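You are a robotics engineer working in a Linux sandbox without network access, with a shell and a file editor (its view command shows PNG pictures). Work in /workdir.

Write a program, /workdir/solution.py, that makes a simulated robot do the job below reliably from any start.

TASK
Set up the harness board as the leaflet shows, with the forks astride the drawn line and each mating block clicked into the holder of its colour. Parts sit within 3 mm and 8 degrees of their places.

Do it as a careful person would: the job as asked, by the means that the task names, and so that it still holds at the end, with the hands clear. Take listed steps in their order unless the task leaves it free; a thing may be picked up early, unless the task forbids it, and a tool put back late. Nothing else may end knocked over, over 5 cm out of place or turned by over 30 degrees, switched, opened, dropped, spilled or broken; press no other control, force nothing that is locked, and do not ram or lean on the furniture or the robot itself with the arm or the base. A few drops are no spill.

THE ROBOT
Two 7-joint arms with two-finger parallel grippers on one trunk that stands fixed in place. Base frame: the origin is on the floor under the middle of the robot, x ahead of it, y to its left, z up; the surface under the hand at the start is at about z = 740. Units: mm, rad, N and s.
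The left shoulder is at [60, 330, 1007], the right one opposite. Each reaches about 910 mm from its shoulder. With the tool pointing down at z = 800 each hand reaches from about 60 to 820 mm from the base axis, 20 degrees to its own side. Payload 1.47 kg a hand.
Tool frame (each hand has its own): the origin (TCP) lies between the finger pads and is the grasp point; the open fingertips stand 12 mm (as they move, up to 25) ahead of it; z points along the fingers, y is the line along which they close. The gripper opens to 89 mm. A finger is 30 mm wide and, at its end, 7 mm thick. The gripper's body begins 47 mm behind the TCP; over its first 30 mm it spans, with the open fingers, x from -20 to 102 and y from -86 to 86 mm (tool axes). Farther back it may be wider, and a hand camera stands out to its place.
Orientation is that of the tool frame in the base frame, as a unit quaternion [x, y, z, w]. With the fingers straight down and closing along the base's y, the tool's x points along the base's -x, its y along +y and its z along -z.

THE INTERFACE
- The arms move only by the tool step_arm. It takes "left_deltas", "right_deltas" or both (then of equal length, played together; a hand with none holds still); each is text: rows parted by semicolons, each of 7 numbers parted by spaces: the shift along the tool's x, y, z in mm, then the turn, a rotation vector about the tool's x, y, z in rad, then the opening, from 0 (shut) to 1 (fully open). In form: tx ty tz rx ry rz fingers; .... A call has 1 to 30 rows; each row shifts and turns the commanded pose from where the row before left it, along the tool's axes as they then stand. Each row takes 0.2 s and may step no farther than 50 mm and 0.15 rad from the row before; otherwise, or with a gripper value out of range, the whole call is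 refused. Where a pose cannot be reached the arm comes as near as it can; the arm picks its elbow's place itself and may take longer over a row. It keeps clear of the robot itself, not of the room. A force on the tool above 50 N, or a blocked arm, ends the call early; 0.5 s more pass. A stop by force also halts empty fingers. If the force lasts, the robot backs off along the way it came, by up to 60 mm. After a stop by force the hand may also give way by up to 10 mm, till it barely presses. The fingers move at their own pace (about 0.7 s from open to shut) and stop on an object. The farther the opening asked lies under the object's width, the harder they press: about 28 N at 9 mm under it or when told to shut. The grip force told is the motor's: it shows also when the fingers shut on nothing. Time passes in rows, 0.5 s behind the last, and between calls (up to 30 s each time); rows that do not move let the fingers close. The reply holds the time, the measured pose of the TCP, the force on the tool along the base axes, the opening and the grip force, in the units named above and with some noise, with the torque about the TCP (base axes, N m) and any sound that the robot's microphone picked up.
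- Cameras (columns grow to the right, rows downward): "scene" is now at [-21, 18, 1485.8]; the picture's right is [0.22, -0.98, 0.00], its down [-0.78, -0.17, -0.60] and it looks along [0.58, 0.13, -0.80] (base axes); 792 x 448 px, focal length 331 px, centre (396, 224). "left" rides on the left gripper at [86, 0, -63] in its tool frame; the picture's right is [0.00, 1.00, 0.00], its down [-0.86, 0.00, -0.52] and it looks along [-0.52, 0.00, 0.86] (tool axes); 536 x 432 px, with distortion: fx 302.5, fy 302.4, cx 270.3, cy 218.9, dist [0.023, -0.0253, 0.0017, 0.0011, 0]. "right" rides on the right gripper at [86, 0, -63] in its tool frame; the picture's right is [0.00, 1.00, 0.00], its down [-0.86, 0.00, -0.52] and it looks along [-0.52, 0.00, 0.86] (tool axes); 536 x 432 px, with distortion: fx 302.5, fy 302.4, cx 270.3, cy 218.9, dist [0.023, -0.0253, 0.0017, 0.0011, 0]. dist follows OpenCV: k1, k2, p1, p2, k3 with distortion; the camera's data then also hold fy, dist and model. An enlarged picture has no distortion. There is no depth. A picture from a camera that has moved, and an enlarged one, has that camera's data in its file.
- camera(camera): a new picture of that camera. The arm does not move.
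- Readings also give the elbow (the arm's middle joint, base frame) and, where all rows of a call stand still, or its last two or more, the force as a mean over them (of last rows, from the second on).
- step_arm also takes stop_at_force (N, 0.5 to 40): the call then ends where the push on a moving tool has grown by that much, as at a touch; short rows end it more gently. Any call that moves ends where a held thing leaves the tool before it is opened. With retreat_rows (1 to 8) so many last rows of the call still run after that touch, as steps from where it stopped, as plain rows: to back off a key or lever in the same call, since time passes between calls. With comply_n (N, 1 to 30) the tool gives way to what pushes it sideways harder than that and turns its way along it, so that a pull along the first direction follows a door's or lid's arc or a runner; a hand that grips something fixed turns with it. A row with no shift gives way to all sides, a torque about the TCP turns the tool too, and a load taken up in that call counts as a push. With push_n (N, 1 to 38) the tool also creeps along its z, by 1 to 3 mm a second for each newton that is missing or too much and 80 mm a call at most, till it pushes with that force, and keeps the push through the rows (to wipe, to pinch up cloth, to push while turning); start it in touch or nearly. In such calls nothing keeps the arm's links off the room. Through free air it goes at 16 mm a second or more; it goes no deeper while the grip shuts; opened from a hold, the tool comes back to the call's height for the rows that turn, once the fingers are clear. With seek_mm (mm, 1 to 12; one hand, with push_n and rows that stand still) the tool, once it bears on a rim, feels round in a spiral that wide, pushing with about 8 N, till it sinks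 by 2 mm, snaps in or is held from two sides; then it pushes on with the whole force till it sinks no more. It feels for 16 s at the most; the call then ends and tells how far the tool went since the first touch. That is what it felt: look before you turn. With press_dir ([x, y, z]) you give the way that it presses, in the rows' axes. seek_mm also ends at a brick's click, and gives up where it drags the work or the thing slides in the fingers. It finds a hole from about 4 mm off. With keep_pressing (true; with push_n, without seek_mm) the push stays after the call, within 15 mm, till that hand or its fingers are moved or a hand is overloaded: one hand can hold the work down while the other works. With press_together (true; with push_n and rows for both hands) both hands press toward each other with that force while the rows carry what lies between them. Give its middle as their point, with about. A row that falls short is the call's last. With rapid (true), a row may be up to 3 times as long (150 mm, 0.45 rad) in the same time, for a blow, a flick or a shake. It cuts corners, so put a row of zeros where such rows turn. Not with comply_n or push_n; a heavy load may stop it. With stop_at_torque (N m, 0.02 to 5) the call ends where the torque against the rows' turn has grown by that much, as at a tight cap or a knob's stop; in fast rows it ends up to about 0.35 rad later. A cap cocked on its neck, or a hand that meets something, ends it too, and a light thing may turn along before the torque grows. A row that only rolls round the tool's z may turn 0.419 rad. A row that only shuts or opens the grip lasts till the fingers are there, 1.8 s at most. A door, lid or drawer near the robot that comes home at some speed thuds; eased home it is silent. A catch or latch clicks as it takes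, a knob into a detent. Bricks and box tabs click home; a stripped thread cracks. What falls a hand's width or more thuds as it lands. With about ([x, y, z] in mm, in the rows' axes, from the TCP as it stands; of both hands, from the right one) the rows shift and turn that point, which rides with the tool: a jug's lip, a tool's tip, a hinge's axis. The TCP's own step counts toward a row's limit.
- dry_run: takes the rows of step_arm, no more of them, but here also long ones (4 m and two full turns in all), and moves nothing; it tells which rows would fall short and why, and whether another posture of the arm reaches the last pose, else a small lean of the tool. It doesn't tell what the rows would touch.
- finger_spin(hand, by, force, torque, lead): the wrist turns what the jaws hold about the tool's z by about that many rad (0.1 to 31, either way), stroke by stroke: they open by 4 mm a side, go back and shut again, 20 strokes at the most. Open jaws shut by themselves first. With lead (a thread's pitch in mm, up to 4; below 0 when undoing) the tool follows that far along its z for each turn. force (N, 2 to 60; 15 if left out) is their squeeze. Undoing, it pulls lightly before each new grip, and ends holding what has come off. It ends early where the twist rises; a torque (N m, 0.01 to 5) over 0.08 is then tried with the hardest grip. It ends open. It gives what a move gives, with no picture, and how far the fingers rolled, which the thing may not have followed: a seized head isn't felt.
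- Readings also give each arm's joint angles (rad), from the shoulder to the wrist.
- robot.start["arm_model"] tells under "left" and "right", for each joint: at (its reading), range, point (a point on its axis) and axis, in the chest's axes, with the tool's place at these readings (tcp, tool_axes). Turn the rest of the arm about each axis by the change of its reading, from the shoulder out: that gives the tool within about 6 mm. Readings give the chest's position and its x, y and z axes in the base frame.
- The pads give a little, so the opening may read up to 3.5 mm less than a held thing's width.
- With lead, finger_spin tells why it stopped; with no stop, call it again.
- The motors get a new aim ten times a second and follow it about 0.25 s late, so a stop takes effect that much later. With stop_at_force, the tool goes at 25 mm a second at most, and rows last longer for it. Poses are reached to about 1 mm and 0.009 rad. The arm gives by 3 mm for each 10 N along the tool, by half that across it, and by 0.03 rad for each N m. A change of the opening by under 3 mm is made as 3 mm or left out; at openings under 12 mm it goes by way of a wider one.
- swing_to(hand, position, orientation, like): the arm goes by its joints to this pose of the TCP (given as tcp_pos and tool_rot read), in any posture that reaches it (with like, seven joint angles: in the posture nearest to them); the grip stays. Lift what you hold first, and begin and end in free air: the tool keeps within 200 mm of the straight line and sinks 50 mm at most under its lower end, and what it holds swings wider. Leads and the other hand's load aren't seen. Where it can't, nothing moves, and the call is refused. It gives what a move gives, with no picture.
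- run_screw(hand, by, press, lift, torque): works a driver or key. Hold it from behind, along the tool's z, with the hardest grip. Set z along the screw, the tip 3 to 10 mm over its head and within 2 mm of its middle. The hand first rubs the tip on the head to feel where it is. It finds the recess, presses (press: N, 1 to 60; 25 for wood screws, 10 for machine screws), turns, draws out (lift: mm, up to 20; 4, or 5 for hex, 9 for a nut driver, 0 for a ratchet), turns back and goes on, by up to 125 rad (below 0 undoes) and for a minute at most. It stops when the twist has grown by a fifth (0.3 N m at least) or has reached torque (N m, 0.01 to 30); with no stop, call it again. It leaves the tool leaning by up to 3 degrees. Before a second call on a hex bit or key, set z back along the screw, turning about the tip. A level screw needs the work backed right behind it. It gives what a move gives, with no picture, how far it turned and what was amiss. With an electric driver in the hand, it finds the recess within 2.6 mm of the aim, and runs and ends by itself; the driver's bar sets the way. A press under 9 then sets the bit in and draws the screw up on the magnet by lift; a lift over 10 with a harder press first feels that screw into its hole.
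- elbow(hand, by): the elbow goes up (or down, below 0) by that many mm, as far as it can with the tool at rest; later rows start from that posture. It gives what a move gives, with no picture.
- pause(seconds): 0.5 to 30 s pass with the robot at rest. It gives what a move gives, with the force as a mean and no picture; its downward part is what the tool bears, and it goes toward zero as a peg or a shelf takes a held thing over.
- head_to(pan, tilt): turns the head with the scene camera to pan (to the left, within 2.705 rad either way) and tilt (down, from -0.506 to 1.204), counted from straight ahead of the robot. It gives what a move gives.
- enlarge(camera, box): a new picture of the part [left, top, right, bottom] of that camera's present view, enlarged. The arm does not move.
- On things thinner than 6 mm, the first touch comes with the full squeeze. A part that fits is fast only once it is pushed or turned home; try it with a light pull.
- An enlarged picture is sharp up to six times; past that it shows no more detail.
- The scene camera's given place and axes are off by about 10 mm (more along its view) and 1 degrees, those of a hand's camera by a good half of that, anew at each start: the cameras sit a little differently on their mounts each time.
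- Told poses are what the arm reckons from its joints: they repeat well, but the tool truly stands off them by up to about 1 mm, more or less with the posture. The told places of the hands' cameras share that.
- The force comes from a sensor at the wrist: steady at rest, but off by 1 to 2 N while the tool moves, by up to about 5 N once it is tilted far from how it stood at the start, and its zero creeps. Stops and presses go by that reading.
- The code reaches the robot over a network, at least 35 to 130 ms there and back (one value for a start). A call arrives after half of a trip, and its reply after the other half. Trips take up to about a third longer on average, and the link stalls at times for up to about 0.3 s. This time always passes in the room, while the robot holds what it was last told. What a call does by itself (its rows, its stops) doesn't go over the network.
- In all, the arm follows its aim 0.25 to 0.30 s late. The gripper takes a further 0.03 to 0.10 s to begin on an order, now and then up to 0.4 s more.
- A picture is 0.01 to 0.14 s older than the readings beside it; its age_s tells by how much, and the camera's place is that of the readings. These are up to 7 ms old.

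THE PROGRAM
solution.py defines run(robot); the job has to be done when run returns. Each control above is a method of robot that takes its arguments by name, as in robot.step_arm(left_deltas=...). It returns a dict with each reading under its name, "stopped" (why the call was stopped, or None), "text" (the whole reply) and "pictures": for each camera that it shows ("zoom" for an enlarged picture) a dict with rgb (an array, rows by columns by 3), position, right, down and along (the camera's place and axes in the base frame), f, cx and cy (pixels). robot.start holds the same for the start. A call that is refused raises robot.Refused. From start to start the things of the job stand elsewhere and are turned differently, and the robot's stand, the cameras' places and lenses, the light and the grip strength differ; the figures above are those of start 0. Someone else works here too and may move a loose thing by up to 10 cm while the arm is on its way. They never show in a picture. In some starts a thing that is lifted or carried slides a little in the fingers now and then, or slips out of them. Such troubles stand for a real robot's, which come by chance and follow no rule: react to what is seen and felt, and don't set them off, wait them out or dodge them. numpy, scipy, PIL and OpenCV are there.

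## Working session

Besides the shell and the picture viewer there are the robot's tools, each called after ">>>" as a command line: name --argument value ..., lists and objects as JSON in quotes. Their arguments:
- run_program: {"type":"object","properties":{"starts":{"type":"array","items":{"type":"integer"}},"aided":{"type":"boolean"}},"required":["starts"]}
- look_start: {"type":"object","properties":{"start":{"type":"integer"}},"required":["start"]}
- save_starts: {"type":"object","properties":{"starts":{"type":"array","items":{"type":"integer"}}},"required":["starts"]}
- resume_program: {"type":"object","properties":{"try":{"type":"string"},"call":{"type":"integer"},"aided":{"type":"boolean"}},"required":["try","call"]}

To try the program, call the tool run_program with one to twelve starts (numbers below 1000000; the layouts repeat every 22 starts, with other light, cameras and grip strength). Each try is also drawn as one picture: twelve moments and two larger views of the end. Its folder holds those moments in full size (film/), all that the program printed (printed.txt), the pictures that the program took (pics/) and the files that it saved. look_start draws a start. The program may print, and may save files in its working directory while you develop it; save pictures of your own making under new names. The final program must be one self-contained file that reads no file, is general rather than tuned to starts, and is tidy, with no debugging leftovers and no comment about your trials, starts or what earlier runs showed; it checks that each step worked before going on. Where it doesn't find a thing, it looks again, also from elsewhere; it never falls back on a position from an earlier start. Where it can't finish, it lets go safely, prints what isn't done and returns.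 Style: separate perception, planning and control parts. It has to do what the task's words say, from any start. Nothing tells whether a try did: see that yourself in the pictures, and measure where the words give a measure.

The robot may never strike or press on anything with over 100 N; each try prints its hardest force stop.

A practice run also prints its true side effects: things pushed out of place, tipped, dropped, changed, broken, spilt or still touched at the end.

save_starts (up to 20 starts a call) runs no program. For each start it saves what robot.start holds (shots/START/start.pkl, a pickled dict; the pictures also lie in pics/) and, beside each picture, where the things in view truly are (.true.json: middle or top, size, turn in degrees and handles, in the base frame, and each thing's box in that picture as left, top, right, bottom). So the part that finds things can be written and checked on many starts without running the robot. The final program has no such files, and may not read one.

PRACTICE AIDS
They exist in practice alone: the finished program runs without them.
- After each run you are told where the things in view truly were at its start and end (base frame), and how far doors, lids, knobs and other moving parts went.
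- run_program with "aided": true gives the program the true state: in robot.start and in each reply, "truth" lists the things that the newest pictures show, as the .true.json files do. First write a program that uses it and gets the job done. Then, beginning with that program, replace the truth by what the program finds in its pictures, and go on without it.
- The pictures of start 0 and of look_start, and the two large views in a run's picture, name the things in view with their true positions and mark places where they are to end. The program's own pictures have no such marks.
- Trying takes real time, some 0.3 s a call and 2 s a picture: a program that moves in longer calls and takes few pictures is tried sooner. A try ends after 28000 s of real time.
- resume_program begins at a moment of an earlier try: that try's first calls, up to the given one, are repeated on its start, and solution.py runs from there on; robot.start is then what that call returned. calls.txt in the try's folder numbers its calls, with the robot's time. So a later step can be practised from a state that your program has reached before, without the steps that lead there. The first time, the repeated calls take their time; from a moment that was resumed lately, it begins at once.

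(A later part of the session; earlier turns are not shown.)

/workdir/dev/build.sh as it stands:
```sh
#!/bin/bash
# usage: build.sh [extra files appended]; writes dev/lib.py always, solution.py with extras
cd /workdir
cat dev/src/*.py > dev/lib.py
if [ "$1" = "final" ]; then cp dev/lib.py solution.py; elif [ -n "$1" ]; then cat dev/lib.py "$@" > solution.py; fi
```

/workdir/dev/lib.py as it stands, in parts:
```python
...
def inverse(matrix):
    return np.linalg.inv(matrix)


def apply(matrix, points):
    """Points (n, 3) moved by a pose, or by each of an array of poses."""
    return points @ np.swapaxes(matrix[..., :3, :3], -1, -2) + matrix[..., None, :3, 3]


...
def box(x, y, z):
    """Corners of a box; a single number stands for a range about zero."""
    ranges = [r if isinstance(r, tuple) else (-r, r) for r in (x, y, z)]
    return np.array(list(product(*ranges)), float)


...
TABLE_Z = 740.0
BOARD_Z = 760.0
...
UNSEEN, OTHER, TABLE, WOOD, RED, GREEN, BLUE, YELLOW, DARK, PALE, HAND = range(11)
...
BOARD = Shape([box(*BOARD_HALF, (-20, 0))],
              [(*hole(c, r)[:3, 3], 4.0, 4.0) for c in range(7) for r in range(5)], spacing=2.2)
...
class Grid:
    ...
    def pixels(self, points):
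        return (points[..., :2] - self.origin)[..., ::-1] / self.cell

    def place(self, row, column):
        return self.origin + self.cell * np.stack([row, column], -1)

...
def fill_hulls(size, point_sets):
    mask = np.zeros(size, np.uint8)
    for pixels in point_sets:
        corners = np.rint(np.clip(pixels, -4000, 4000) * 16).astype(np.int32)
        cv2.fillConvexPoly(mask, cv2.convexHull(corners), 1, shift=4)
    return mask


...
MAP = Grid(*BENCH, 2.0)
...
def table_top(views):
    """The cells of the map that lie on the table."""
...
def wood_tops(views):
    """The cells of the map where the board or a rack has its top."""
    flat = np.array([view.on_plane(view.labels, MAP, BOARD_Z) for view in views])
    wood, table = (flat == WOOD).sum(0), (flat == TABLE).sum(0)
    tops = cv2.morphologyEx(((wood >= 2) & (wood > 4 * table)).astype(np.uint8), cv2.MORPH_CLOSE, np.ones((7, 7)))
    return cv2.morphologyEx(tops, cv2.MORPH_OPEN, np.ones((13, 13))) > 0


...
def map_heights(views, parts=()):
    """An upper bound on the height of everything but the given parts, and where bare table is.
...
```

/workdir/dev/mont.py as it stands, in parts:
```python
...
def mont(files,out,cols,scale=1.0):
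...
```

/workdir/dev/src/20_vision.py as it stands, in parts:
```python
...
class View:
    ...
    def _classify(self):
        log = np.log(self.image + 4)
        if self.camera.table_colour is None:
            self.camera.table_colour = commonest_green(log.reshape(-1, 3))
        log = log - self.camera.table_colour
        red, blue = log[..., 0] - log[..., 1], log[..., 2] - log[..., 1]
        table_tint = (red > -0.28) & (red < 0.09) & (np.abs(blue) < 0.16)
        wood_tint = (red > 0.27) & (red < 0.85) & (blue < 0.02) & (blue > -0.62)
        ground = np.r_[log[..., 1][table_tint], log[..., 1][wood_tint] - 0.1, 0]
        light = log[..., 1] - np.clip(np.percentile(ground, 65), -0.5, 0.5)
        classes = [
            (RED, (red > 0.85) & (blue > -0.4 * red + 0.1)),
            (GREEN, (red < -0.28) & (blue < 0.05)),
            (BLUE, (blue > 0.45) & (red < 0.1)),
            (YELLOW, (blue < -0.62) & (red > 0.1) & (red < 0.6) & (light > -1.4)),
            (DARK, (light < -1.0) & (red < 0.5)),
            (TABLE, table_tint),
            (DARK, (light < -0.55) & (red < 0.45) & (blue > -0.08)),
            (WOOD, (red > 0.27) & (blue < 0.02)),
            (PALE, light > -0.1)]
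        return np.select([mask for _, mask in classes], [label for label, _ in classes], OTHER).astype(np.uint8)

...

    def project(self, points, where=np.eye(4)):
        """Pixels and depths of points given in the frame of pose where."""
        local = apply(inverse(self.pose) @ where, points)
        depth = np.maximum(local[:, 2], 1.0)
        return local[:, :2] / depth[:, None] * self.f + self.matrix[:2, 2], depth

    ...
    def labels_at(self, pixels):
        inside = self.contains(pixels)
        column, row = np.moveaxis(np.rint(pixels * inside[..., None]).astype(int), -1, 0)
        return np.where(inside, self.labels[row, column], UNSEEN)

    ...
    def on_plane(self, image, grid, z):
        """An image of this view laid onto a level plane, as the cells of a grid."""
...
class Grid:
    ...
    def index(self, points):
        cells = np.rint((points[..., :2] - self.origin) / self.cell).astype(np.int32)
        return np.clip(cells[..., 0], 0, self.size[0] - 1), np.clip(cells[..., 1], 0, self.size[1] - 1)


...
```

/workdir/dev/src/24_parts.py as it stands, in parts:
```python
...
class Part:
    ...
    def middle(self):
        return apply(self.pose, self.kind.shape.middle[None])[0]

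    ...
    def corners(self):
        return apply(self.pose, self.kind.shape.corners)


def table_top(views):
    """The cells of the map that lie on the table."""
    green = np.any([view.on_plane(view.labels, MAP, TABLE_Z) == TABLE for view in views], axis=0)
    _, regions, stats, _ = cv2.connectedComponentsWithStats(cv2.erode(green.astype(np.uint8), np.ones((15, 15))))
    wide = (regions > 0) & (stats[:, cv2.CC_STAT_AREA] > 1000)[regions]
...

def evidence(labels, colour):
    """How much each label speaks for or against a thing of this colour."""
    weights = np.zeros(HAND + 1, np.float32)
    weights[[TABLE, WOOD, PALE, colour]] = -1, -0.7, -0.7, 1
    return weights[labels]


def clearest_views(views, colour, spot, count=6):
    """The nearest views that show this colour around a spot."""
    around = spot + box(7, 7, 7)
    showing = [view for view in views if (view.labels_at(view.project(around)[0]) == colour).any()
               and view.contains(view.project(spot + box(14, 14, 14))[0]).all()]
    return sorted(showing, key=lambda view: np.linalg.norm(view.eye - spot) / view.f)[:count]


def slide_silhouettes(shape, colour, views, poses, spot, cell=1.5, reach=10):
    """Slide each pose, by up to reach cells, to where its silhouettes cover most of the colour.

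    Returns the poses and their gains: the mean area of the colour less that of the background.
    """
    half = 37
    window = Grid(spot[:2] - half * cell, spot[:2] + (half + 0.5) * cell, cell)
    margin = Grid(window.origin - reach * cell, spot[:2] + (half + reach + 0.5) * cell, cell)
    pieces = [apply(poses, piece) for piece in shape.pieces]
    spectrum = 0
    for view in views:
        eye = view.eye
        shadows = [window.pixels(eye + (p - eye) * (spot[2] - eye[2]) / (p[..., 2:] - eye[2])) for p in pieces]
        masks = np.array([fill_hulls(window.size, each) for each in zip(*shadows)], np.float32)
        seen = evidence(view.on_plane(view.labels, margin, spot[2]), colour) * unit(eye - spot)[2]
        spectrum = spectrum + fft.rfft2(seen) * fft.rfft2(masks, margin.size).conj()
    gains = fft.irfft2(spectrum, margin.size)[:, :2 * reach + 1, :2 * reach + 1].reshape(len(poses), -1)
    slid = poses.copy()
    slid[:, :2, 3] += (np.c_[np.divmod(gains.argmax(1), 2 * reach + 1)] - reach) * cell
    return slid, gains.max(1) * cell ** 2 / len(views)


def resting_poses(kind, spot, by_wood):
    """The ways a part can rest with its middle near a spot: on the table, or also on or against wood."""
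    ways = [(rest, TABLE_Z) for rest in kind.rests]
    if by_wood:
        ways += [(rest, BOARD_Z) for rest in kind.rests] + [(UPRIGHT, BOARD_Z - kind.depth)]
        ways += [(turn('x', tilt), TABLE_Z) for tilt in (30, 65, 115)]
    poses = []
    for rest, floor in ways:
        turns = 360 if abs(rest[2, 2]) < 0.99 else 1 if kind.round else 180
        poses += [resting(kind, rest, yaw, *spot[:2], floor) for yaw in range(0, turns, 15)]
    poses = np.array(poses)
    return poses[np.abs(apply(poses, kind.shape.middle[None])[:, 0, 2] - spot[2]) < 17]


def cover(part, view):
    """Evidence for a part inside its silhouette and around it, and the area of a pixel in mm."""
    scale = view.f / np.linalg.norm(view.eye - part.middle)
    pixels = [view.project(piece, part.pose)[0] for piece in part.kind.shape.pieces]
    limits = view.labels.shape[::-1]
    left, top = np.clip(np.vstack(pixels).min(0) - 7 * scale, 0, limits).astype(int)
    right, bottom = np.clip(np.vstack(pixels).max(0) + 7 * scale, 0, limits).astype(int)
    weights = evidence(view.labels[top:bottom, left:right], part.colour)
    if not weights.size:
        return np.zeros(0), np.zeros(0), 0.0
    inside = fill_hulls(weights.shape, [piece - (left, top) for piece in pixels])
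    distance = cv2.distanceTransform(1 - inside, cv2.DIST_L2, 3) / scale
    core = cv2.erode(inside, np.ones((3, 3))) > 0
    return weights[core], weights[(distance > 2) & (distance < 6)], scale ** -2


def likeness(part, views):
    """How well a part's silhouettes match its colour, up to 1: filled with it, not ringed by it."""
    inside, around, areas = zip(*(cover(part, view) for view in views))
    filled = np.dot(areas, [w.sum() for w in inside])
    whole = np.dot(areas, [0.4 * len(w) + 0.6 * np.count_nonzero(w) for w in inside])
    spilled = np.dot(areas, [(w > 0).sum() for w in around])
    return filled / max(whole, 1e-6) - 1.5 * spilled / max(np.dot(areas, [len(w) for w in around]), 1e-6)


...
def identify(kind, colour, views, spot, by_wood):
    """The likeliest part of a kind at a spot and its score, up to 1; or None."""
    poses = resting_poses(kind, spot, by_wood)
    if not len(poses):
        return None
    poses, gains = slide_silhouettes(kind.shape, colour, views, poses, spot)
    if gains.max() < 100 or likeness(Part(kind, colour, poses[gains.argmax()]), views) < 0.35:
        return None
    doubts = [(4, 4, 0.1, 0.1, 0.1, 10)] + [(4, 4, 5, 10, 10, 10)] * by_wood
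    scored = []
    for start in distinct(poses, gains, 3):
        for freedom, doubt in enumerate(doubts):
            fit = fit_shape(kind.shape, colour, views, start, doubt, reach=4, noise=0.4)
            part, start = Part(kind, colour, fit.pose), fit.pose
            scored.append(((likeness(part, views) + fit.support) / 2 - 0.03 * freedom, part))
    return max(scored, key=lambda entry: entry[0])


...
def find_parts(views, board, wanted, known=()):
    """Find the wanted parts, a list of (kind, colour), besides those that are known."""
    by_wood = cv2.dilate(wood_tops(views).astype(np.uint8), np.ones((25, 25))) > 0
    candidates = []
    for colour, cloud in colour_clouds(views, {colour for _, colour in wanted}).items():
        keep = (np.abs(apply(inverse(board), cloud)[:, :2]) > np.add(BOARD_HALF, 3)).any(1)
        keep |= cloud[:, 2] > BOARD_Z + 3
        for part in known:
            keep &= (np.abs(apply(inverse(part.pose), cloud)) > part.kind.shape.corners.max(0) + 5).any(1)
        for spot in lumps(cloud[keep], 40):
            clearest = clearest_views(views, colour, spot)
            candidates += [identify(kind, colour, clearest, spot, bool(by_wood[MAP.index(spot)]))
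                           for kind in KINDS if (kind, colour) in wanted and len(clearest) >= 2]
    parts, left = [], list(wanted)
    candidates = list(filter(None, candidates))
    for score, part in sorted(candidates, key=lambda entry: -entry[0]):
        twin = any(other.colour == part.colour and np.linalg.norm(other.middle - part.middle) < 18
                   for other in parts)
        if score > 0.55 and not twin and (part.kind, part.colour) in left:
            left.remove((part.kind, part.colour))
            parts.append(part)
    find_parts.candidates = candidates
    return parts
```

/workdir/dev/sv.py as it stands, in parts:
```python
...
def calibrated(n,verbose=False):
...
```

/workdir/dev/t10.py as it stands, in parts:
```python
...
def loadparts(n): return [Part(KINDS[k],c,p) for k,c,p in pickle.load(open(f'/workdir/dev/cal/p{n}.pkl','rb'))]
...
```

View /workdir/dev/a.png

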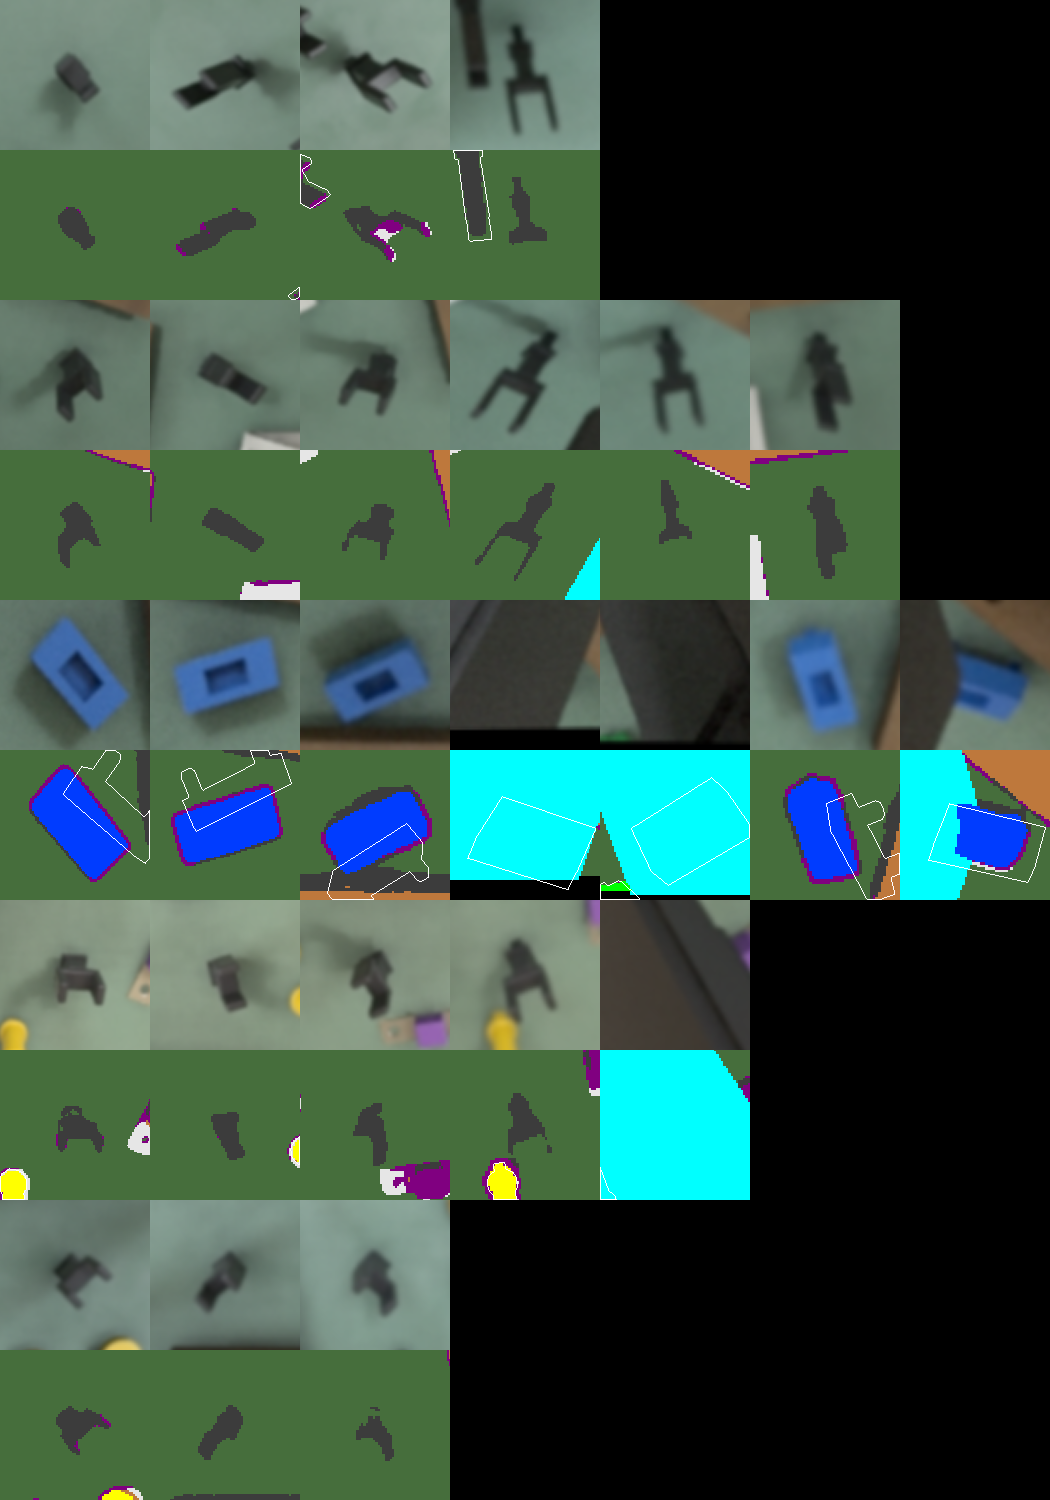

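```bash
cd /workdir; python - <<'E'
p='dev/src/20_vision.py'; s=open(p).read()
s=s.replace("        light = log[..., 1] - np.clip(np.percentile(ground, 65), -0.5, 0.5)\n","        light = self.light = log[..., 1] - np.clip(np.percentile(ground, 65), -0.5, 0.5)\n")
s=s.replace('''    def project(self''','''    def evidence(self, colour, window=np.s_[:]):
        """For each pixel, how much it speaks for (up to 1) or against a thing of this colour."""
        weights = np.zeros(HAND + 1, np.float32)
        weights[[TABLE, WOOD, PALE, colour]] = -1, -0.7, -0.7, 1
        labels = self.labels[window]
        if colour != DARK:
            return weights[labels]
        blurred = np.clip((-0.42 - self.light[window]) / 0.25, -1, 0.6).astype(np.float32)
        return np.where(labels == TABLE, blurred, weights[labels])

    def project(self''',1)
open(p,'w').write(s)
p='dev/src/24_parts.py'; s=open(p).read()
i=s.index('def evidence'); j=s.index('def slide_silhouettes')
s=s[:i]+'''def clearest_views(views, spot, count=6):
    """The nearest views that have a spot in sight."""
    around = spot + box(12, 12, 12)
    showing = [view for view in views if np.isin(view.labels_at(view.project(around)[0]), (UNSEEN, HAND)).sum() < 3]
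    return sorted(showing, key=lambda view: np.linalg.norm(view.eye - spot) / view.f)[:count]


'''+s[j:]
s=s.replace("seen = evidence(view.on_plane(view.labels, margin, spot[2]), colour) * unit","seen = view.on_plane(view.evidence(colour), margin, spot[2]) * unit")
s=s.replace("evidence(view.labels[top:bottom, left:right], part.colour)","view.evidence(part.colour, np.s_[top:bottom, left:right])")
s=s.replace("clearest_views(views, colour, spot)","clearest_views(views, spot)")
s=s.replace("    return poses[np.abs(apply(poses, kind.shape.middle[None])[:, 0, 2] - spot[2]) < 17]","    above = spot[2] - apply(poses, kind.shape.middle[None])[:, 0, 2]\n    return poses[(above > -16) & (above < 28)]")
s=s.replace("[0.4 * len(w) + 0.6 * np.count_nonzero(w) for w in inside]","[0.4 * len(w) + 0.6 * np.abs(w).sum() for w in inside]")
s=s.replace("[(w > 0).sum() for w in around]","[(w == 1).sum() for w in around]")
s=s.replace("gains.max() < 100","gains.max() < 60")
open(p,'w').write(s)
E
dev/build.sh; export OMP_NUM_THREADS=1 OPENBLAS_NUM_THREADS=1; time python dev/t9.py
```

```text
22 10s n28 min0.91 e0.7 false 0.52 fork [656. 667. 747.] | 
23 10s n32 min0.76 e0.9 false 0.52 fork [566. 517. 747.] | 
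24 11s n29 min0.77 e1.0 false 0.59 block [418. -65. 755.] | 
25 12s n29 min0.94 e0.8 false 0.52 fork [566. 515. 747.] | MISS fork [309. -55. 771.]
26 10s n30 min0.77 e0.7 false 0.57 fork [565. 612. 752.] | 
27 9s n28 min0.74 e0.8 false 0.48 fork [492. 477. 752.] | MISS block [304.  27. 749.]
28 10s n27 min0.77 e0.9 false 0.48 fork [668. 662. 747.] | 
29 9s n29 min0.74 e1.2 false 0.53 fork [566. 665. 747.] | 
30 9s n27 min0.78 e0.7 false 0.51 fork [565. 516. 747.] | 
31 9s n30 min0.83 e0.8 false 0.51 fork [559. 566. 747.] | 
32 7s n22 min0.69 e1.0 false 0.60 fork [610. 617. 747.] | 
33 7s n21 min0.82 e1.1 false 0.54 fork [649. 515. 747.] | 
34 10s n28 min0.79 e0.6 false 0.51 fork [617. 616. 747.] | 
35 9s n28 min0.82 e1.0 false 0.61 fork [564. 564. 747.] | 
36 7s n26 min0.82 e0.8 false 0.56 fork [567. 617. 747.] | 
37 7s n22 min0.78 e1.2 false 0.57 fork [612. 610. 752.] | block6 [ 335. -325.  749.] e2.6 tilt 90/90 dy -1 s0.92
38 9s n27 min0.76 e1.4 false 0.62 block [ 812. -190.  755.] | 
39 9s n25 min0.69 e1.2 false 0.52 fork [989. 613. 752.] | 
40 8s n22 min0.75 e1.2 false 0.51 fork [614. 618. 747.] | 
41 8s n20 min0.77 e0.6 false 0.53 fork [565. 516. 747.] | 
42 9s n27 min0.70 e0.8 false 0.58 fork [564. 612. 752.] | 
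43 8s n23 min0.83 e1.1 false 0.54 fork [613. 663. 752.] | 
real	1m44.108s
user	3m21.965s
sys	0m3.696s
```

```bash
cd /workdir; python - <<'E'
p='dev/src/24_parts.py'; s=open(p).read()
s=s.replace('''        return apply(self.pose, self.kind.shape.corners)
''','''        return apply(self.pose, self.kind.shape.corners)

    def holds(self, points, margin):
        """Which of the points lie in the box around the part."""
        local, corners = apply(inverse(self.pose), points), self.kind.shape.corners
        return ((local > corners.min(0) - margin) & (local < corners.max(0) + margin)).all(1)
''')
s=s.replace("keep &= (np.abs(apply(inverse(part.pose), cloud)) > part.kind.shape.corners.max(0) + 5).any(1)","keep &= ~part.holds(cloud, 5)")
s=s.replace('''        twin = any(other.colour == part.colour and np.linalg.norm(other.middle - part.middle) < 18
                   for other in parts)
        if score > 0.55''','''        twin = any(other.colour == part.colour and other.holds(part.middle[None], 2)[0] for other in [*parts, *known])
        if score > 0.58''')
open(p,'w').write(s)
E
dev/build.sh; cat > dev/t12.py <<'E'
from t10 import *
def hm(h,parts=()):
    x=np.interp(h,[740,741,750,761,800,900,1100],[0,40,60,100,150,200,255]).astype('uint8');im=cv2.applyColorMap(x,cv2.COLORMAP_TURBO)
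    for p in parts: cv2.polylines(im,[cv2.convexHull(np.rint(MAP.pixels(p.corners)).astype('int32'))],True,(255,255,255))
    return im[::-1,::-1].copy()
if __name__=='__main__':
    ims=[]
    for n in map(int,sys.argv[1:]):
        cams,views,board=calibrated(n);V=views['left']+views['right'];P=loadparts(n)
        t=time.time();h,on=map_heights(V,P);print(time.time()-t);ims.append(hm(h,P))
    mont(ims,'/workdir/dev/a.png',2,1)
E
python dev/t12.py 22 39 28 30
```

```text
0.5673906803131104
0.5639288425445557
0.5602767467498779
0.5312602519989014
```

View /workdir/dev/a.png

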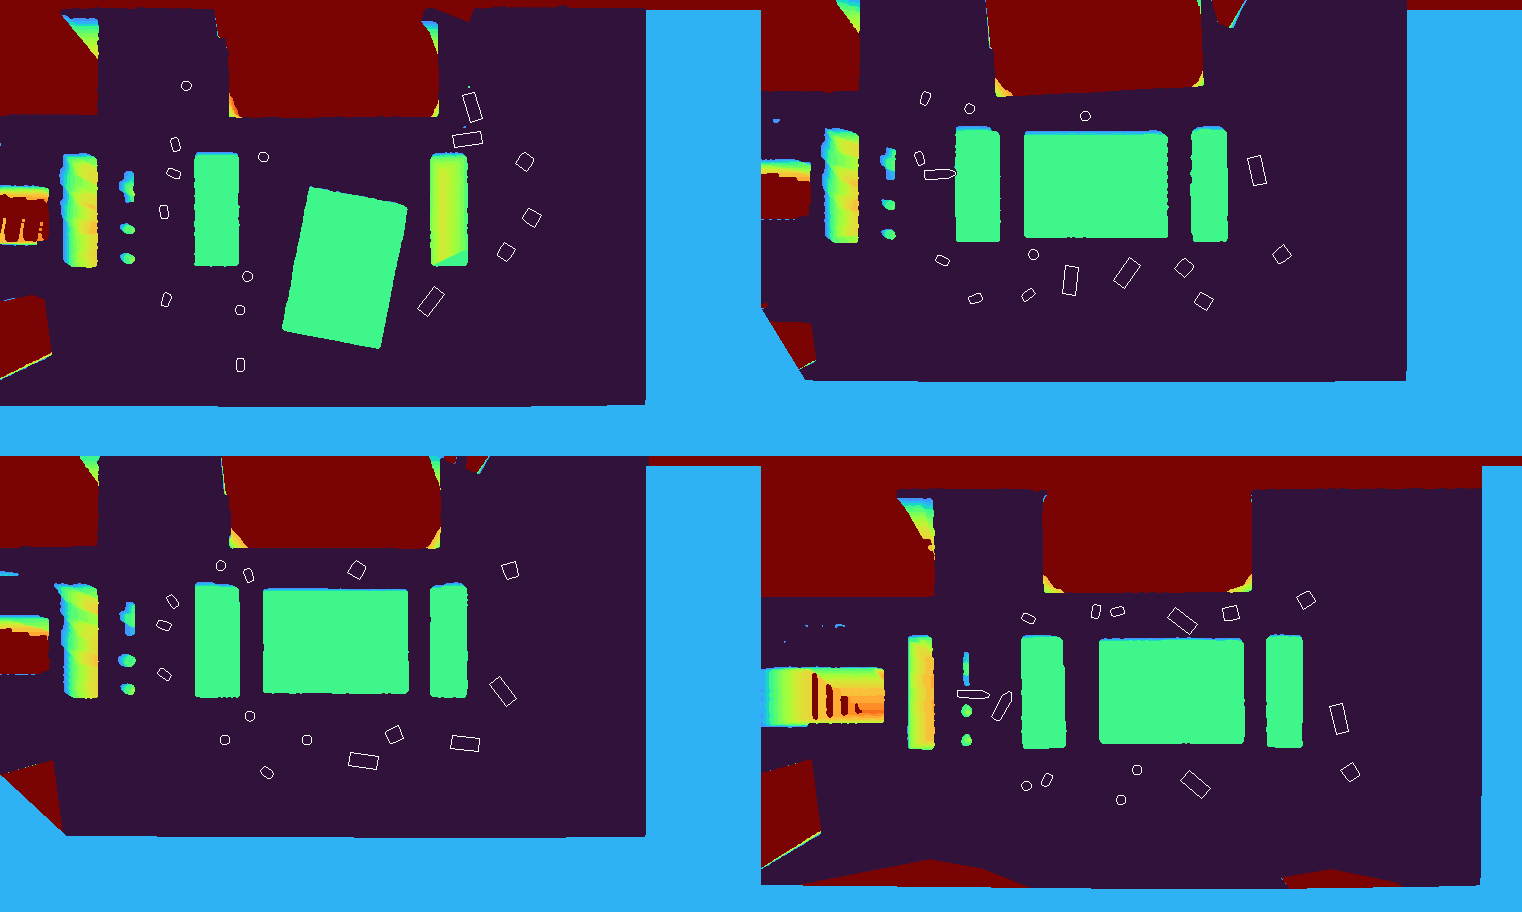

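```bash
cd /workdir; cat > dev/src/26_map.py <<'E'


# ======================================================================
# Perception: what else stands on the bench
# ======================================================================

CEILING = 1100.0
WOOD_TOP = BOARD_Z + 1


def grown(mask, size):
    """The cells of the map within size mm of those in the mask."""
    return cv2.distanceTransform((~mask).astype(np.uint8), cv2.DIST_L2, 5) * MAP.cell <= size


def footprint(corners):
    return fill_hulls(MAP.size, [MAP.pixels(corners)]) > 0


def open_table(view):
    """The pixels that see through to the table; specks of its colour in a print don't count."""
    table = cv2.morphologyEx((view.labels == TABLE).astype(np.uint8), cv2.MORPH_OPEN, np.ones((2, 2)))
    _, regions, stats, _ = cv2.connectedComponentsWithStats(table)
    return ((stats[:, cv2.CC_STAT_AREA] > 120)[regions] & (regions > 0)).astype(np.uint8)


def carve(views):
    """An upper bound on heights: space that a view sees through to the table is empty."""
    sights = [open_table(view) for view in views]
    heights = np.full(MAP.size, CEILING, np.float32)
    for z in np.r_[np.arange(TABLE_Z, 810, 5), np.arange(815, CEILING, 20)]:
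        empty = np.any([view.on_plane(sight, MAP, z) for view, sight in zip(views, sights)], axis=0)
        heights[empty & (heights > z)] = z
    heights = cv2.medianBlur(heights, 3)
    on_table = table_top(views)
    far_edge = MAP.size[0] - on_table[::-1].argmax(0)
    heights[~on_table & (np.arange(MAP.size[0])[:, None] < far_edge - 10)] = TABLE_Z + 10
    return heights


def agreement(views, points):
    """The share of pairs of views that give a point the same colour class."""
    labels = np.array([view.labels_at(view.project(points)[0]) for view in views])
    counts = np.array([(labels == label).sum(0) for label in range(OTHER, HAND)])
    seen = counts.sum(0)
    return (counts * (counts - 1)).sum() / max((seen * (seen - 1)).sum(), 1)


def lean_cards(views, heights):
    """Give the tall cards that face the robot the slope on which the views agree."""
    covered = heights > TABLE_Z
    rows = np.arange(MAP.size[0])[:, None]
    depth = (rows - np.maximum.accumulate(np.where(covered, 0, rows), axis=0)) * MAP.cell
    inland = ~grown(~table_top(views), 40)
    count, regions = cv2.connectedComponents((covered & inland).astype(np.uint8))
    for region in range(1, count):
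        card = regions == region
        if (heights[card] == CEILING).sum() < 2000:
            continue
        cells = np.argwhere(card & (depth < 70))[::5]
        places, behind = MAP.place(*cells.T), depth[tuple(cells.T)]
        leans = np.radians(np.arange(10, 50, 1.5))
        scores = [agreement(views, np.c_[places, TABLE_Z + behind / np.tan(lean)]) for lean in leans]
        lean_cards.log.append((round(np.degrees(leans[np.argmax(scores)])), round(max(scores), 2), round(np.median(scores), 2)))
        if max(scores) > np.median(scores) + 0.05:
            slope = TABLE_Z + 6 + depth / np.tan(leans[np.argmax(scores)] - 0.04)
            heights[card] = np.minimum(slope, heights)[card]
            yield card
lean_cards.log = []


def map_heights(views, board, parts, rough):
    """How high things other than the parts stand, and where the racks are.

    The rough map from the head's camera fills in what the hands' cameras leave open.
    """
    heights = carve(views)
    for part in parts:
        heights[grown(footprint(part.corners), 6)] = TABLE_Z
    heights = cv2.morphologyEx(heights, cv2.MORPH_OPEN, np.ones((3, 3)))
    under_board = footprint(apply(board, BOARD.corners))
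    racks = wood_tops(views) & ~grown(under_board, 6)
    for card in lean_cards(views, heights):
        racks &= ~card
    heights[grown(racks, 6)] = np.minimum(heights, WOOD_TOP)[grown(racks, 6)]
    heights[grown(under_board, 8)] = TABLE_Z
    heights[racks] = WOOD_TOP
    return np.minimum(heights, np.maximum(cv2.dilate(rough, np.ones((31, 31))), 800)), racks
E
dev/build.sh; cat > dev/t12.py <<'E'
from t10 import *
def hm(h,parts=()):
    x=np.interp(h,[740,741,750,761,800,900,1100],[0,40,60,100,150,200,255]).astype('uint8');im=cv2.applyColorMap(x,cv2.COLORMAP_TURBO)
    for p in parts: cv2.polylines(im,[cv2.convexHull(np.rint(MAP.pixels(p.corners)).astype('int32'))],True,(255,255,255))
    return im[::-1,::-1].copy()
if __name__=='__main__':
    ims=[]
    for n in range(22,44):
        cams,views,board=calibrated(n);V=views['left']+views['right'];P=loadparts(n);S=views['scene']
        lean_cards.log.clear();t=time.time();h,racks=map_heights(V,board,P,carve([S[0]]+S[2:]));print(n,round(time.time()-t,1),*[tuple(map(float,x)) for x in lean_cards.log],racks.sum());ims.append(hm(h,P))
        pickle.dump((h,racks),open(f'/workdir/dev/cal/h{n}.pkl','wb'))
    mont(ims[:20],'/workdir/dev/a.png',4,0.55)
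E
python dev/t12.py
```

```text
22 0.7 (10.0, 0.0, 0.0) (24.0, 0.88, 0.82) (16.0, 0.84, 0.78) 10631
23 0.7 (10.0, 0.0, 0.0) (26.0, 0.88, 0.79) (24.0, 0.89, 0.81) 12047
24 0.7 (10.0, 0.0, 0.0) (25.0, 0.86, 0.77) (20.0, 0.86, 0.79) 13426
25 0.8 (10.0, 0.0, 0.0) (24.0, 0.86, 0.78) (20.0, 0.85, 0.75) 13965
26 0.8 (10.0, 0.0, 0.0) (24.0, 0.85, 0.78) (20.0, 0.83, 0.78) 13257
27 0.8 (10.0, 0.0, 0.0) (15.0, 0.86, 0.65) (25.0, 0.86, 0.81) (20.0, 0.88, 0.77) 16676
28 0.7 (25.0, 0.9, 0.84) (13.0, 0.96, 0.88) 9986
29 0.8 (10.0, 0.0, 0.0) (30.0, 0.91, 0.8) (26.0, 0.85, 0.77) 12067
30 0.8 (10.0, 0.0, 0.0) (26.0, 0.89, 0.81) (25.0, 0.87, 0.77) 14613
31 0.8 (10.0, 0.0, 0.0) (25.0, 0.87, 0.8) (28.0, 0.89, 0.79) 13060
32 0.8 (22.0, 0.86, 0.81) (32.0, 0.75, 0.66) 12451
33 0.8 (25.0, 0.91, 0.82) (15.0, 0.84, 0.8) 10068
34 0.8 (24.0, 0.86, 0.8) (36.0, 0.96, 0.87) 10757
35 0.8 (10.0, 0.0, 0.0) (25.0, 0.88, 0.79) (25.0, 0.89, 0.82) 14334
36 0.8 (10.0, 0.0, 0.0) (25.0, 0.9, 0.79) (28.0, 0.87, 0.76) 14871
37 0.8 (10.0, 0.0, 0.0) (19.0, 0.83, 0.76) (25.0, 0.87, 0.8) 13420
38 0.8 (10.0, 0.0, 0.0) (34.0, 0.67, 0.33) (25.0, 0.9, 0.81) (20.0, 0.88, 0.78) 12528
39 0.8 (10.0, 0.92, 0.64) (26.0, 0.89, 0.82) (30.0, 0.91, 0.83) 10276
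40 0.7 (10.0, 0.0, 0.0) (25.0, 0.88, 0.81) (25.0, 0.86, 0.79) 14089
41 0.8 (10.0, 0.0, 0.0) (25.0, 0.89, 0.79) (19.0, 0.91, 0.83) 13004
42 0.8 (10.0, 0.0, 0.0) (10.0, 0.75, 0.61) (25.0, 0.91, 0.83) (25.0, 0.91, 0.84) 11487
43 0.8 (10.0, 0.0, 0.0) (49.0, 0.8, 0.0) (18.0, 0.86, 0.75) (20.0, 0.86, 0.79) 14980
```

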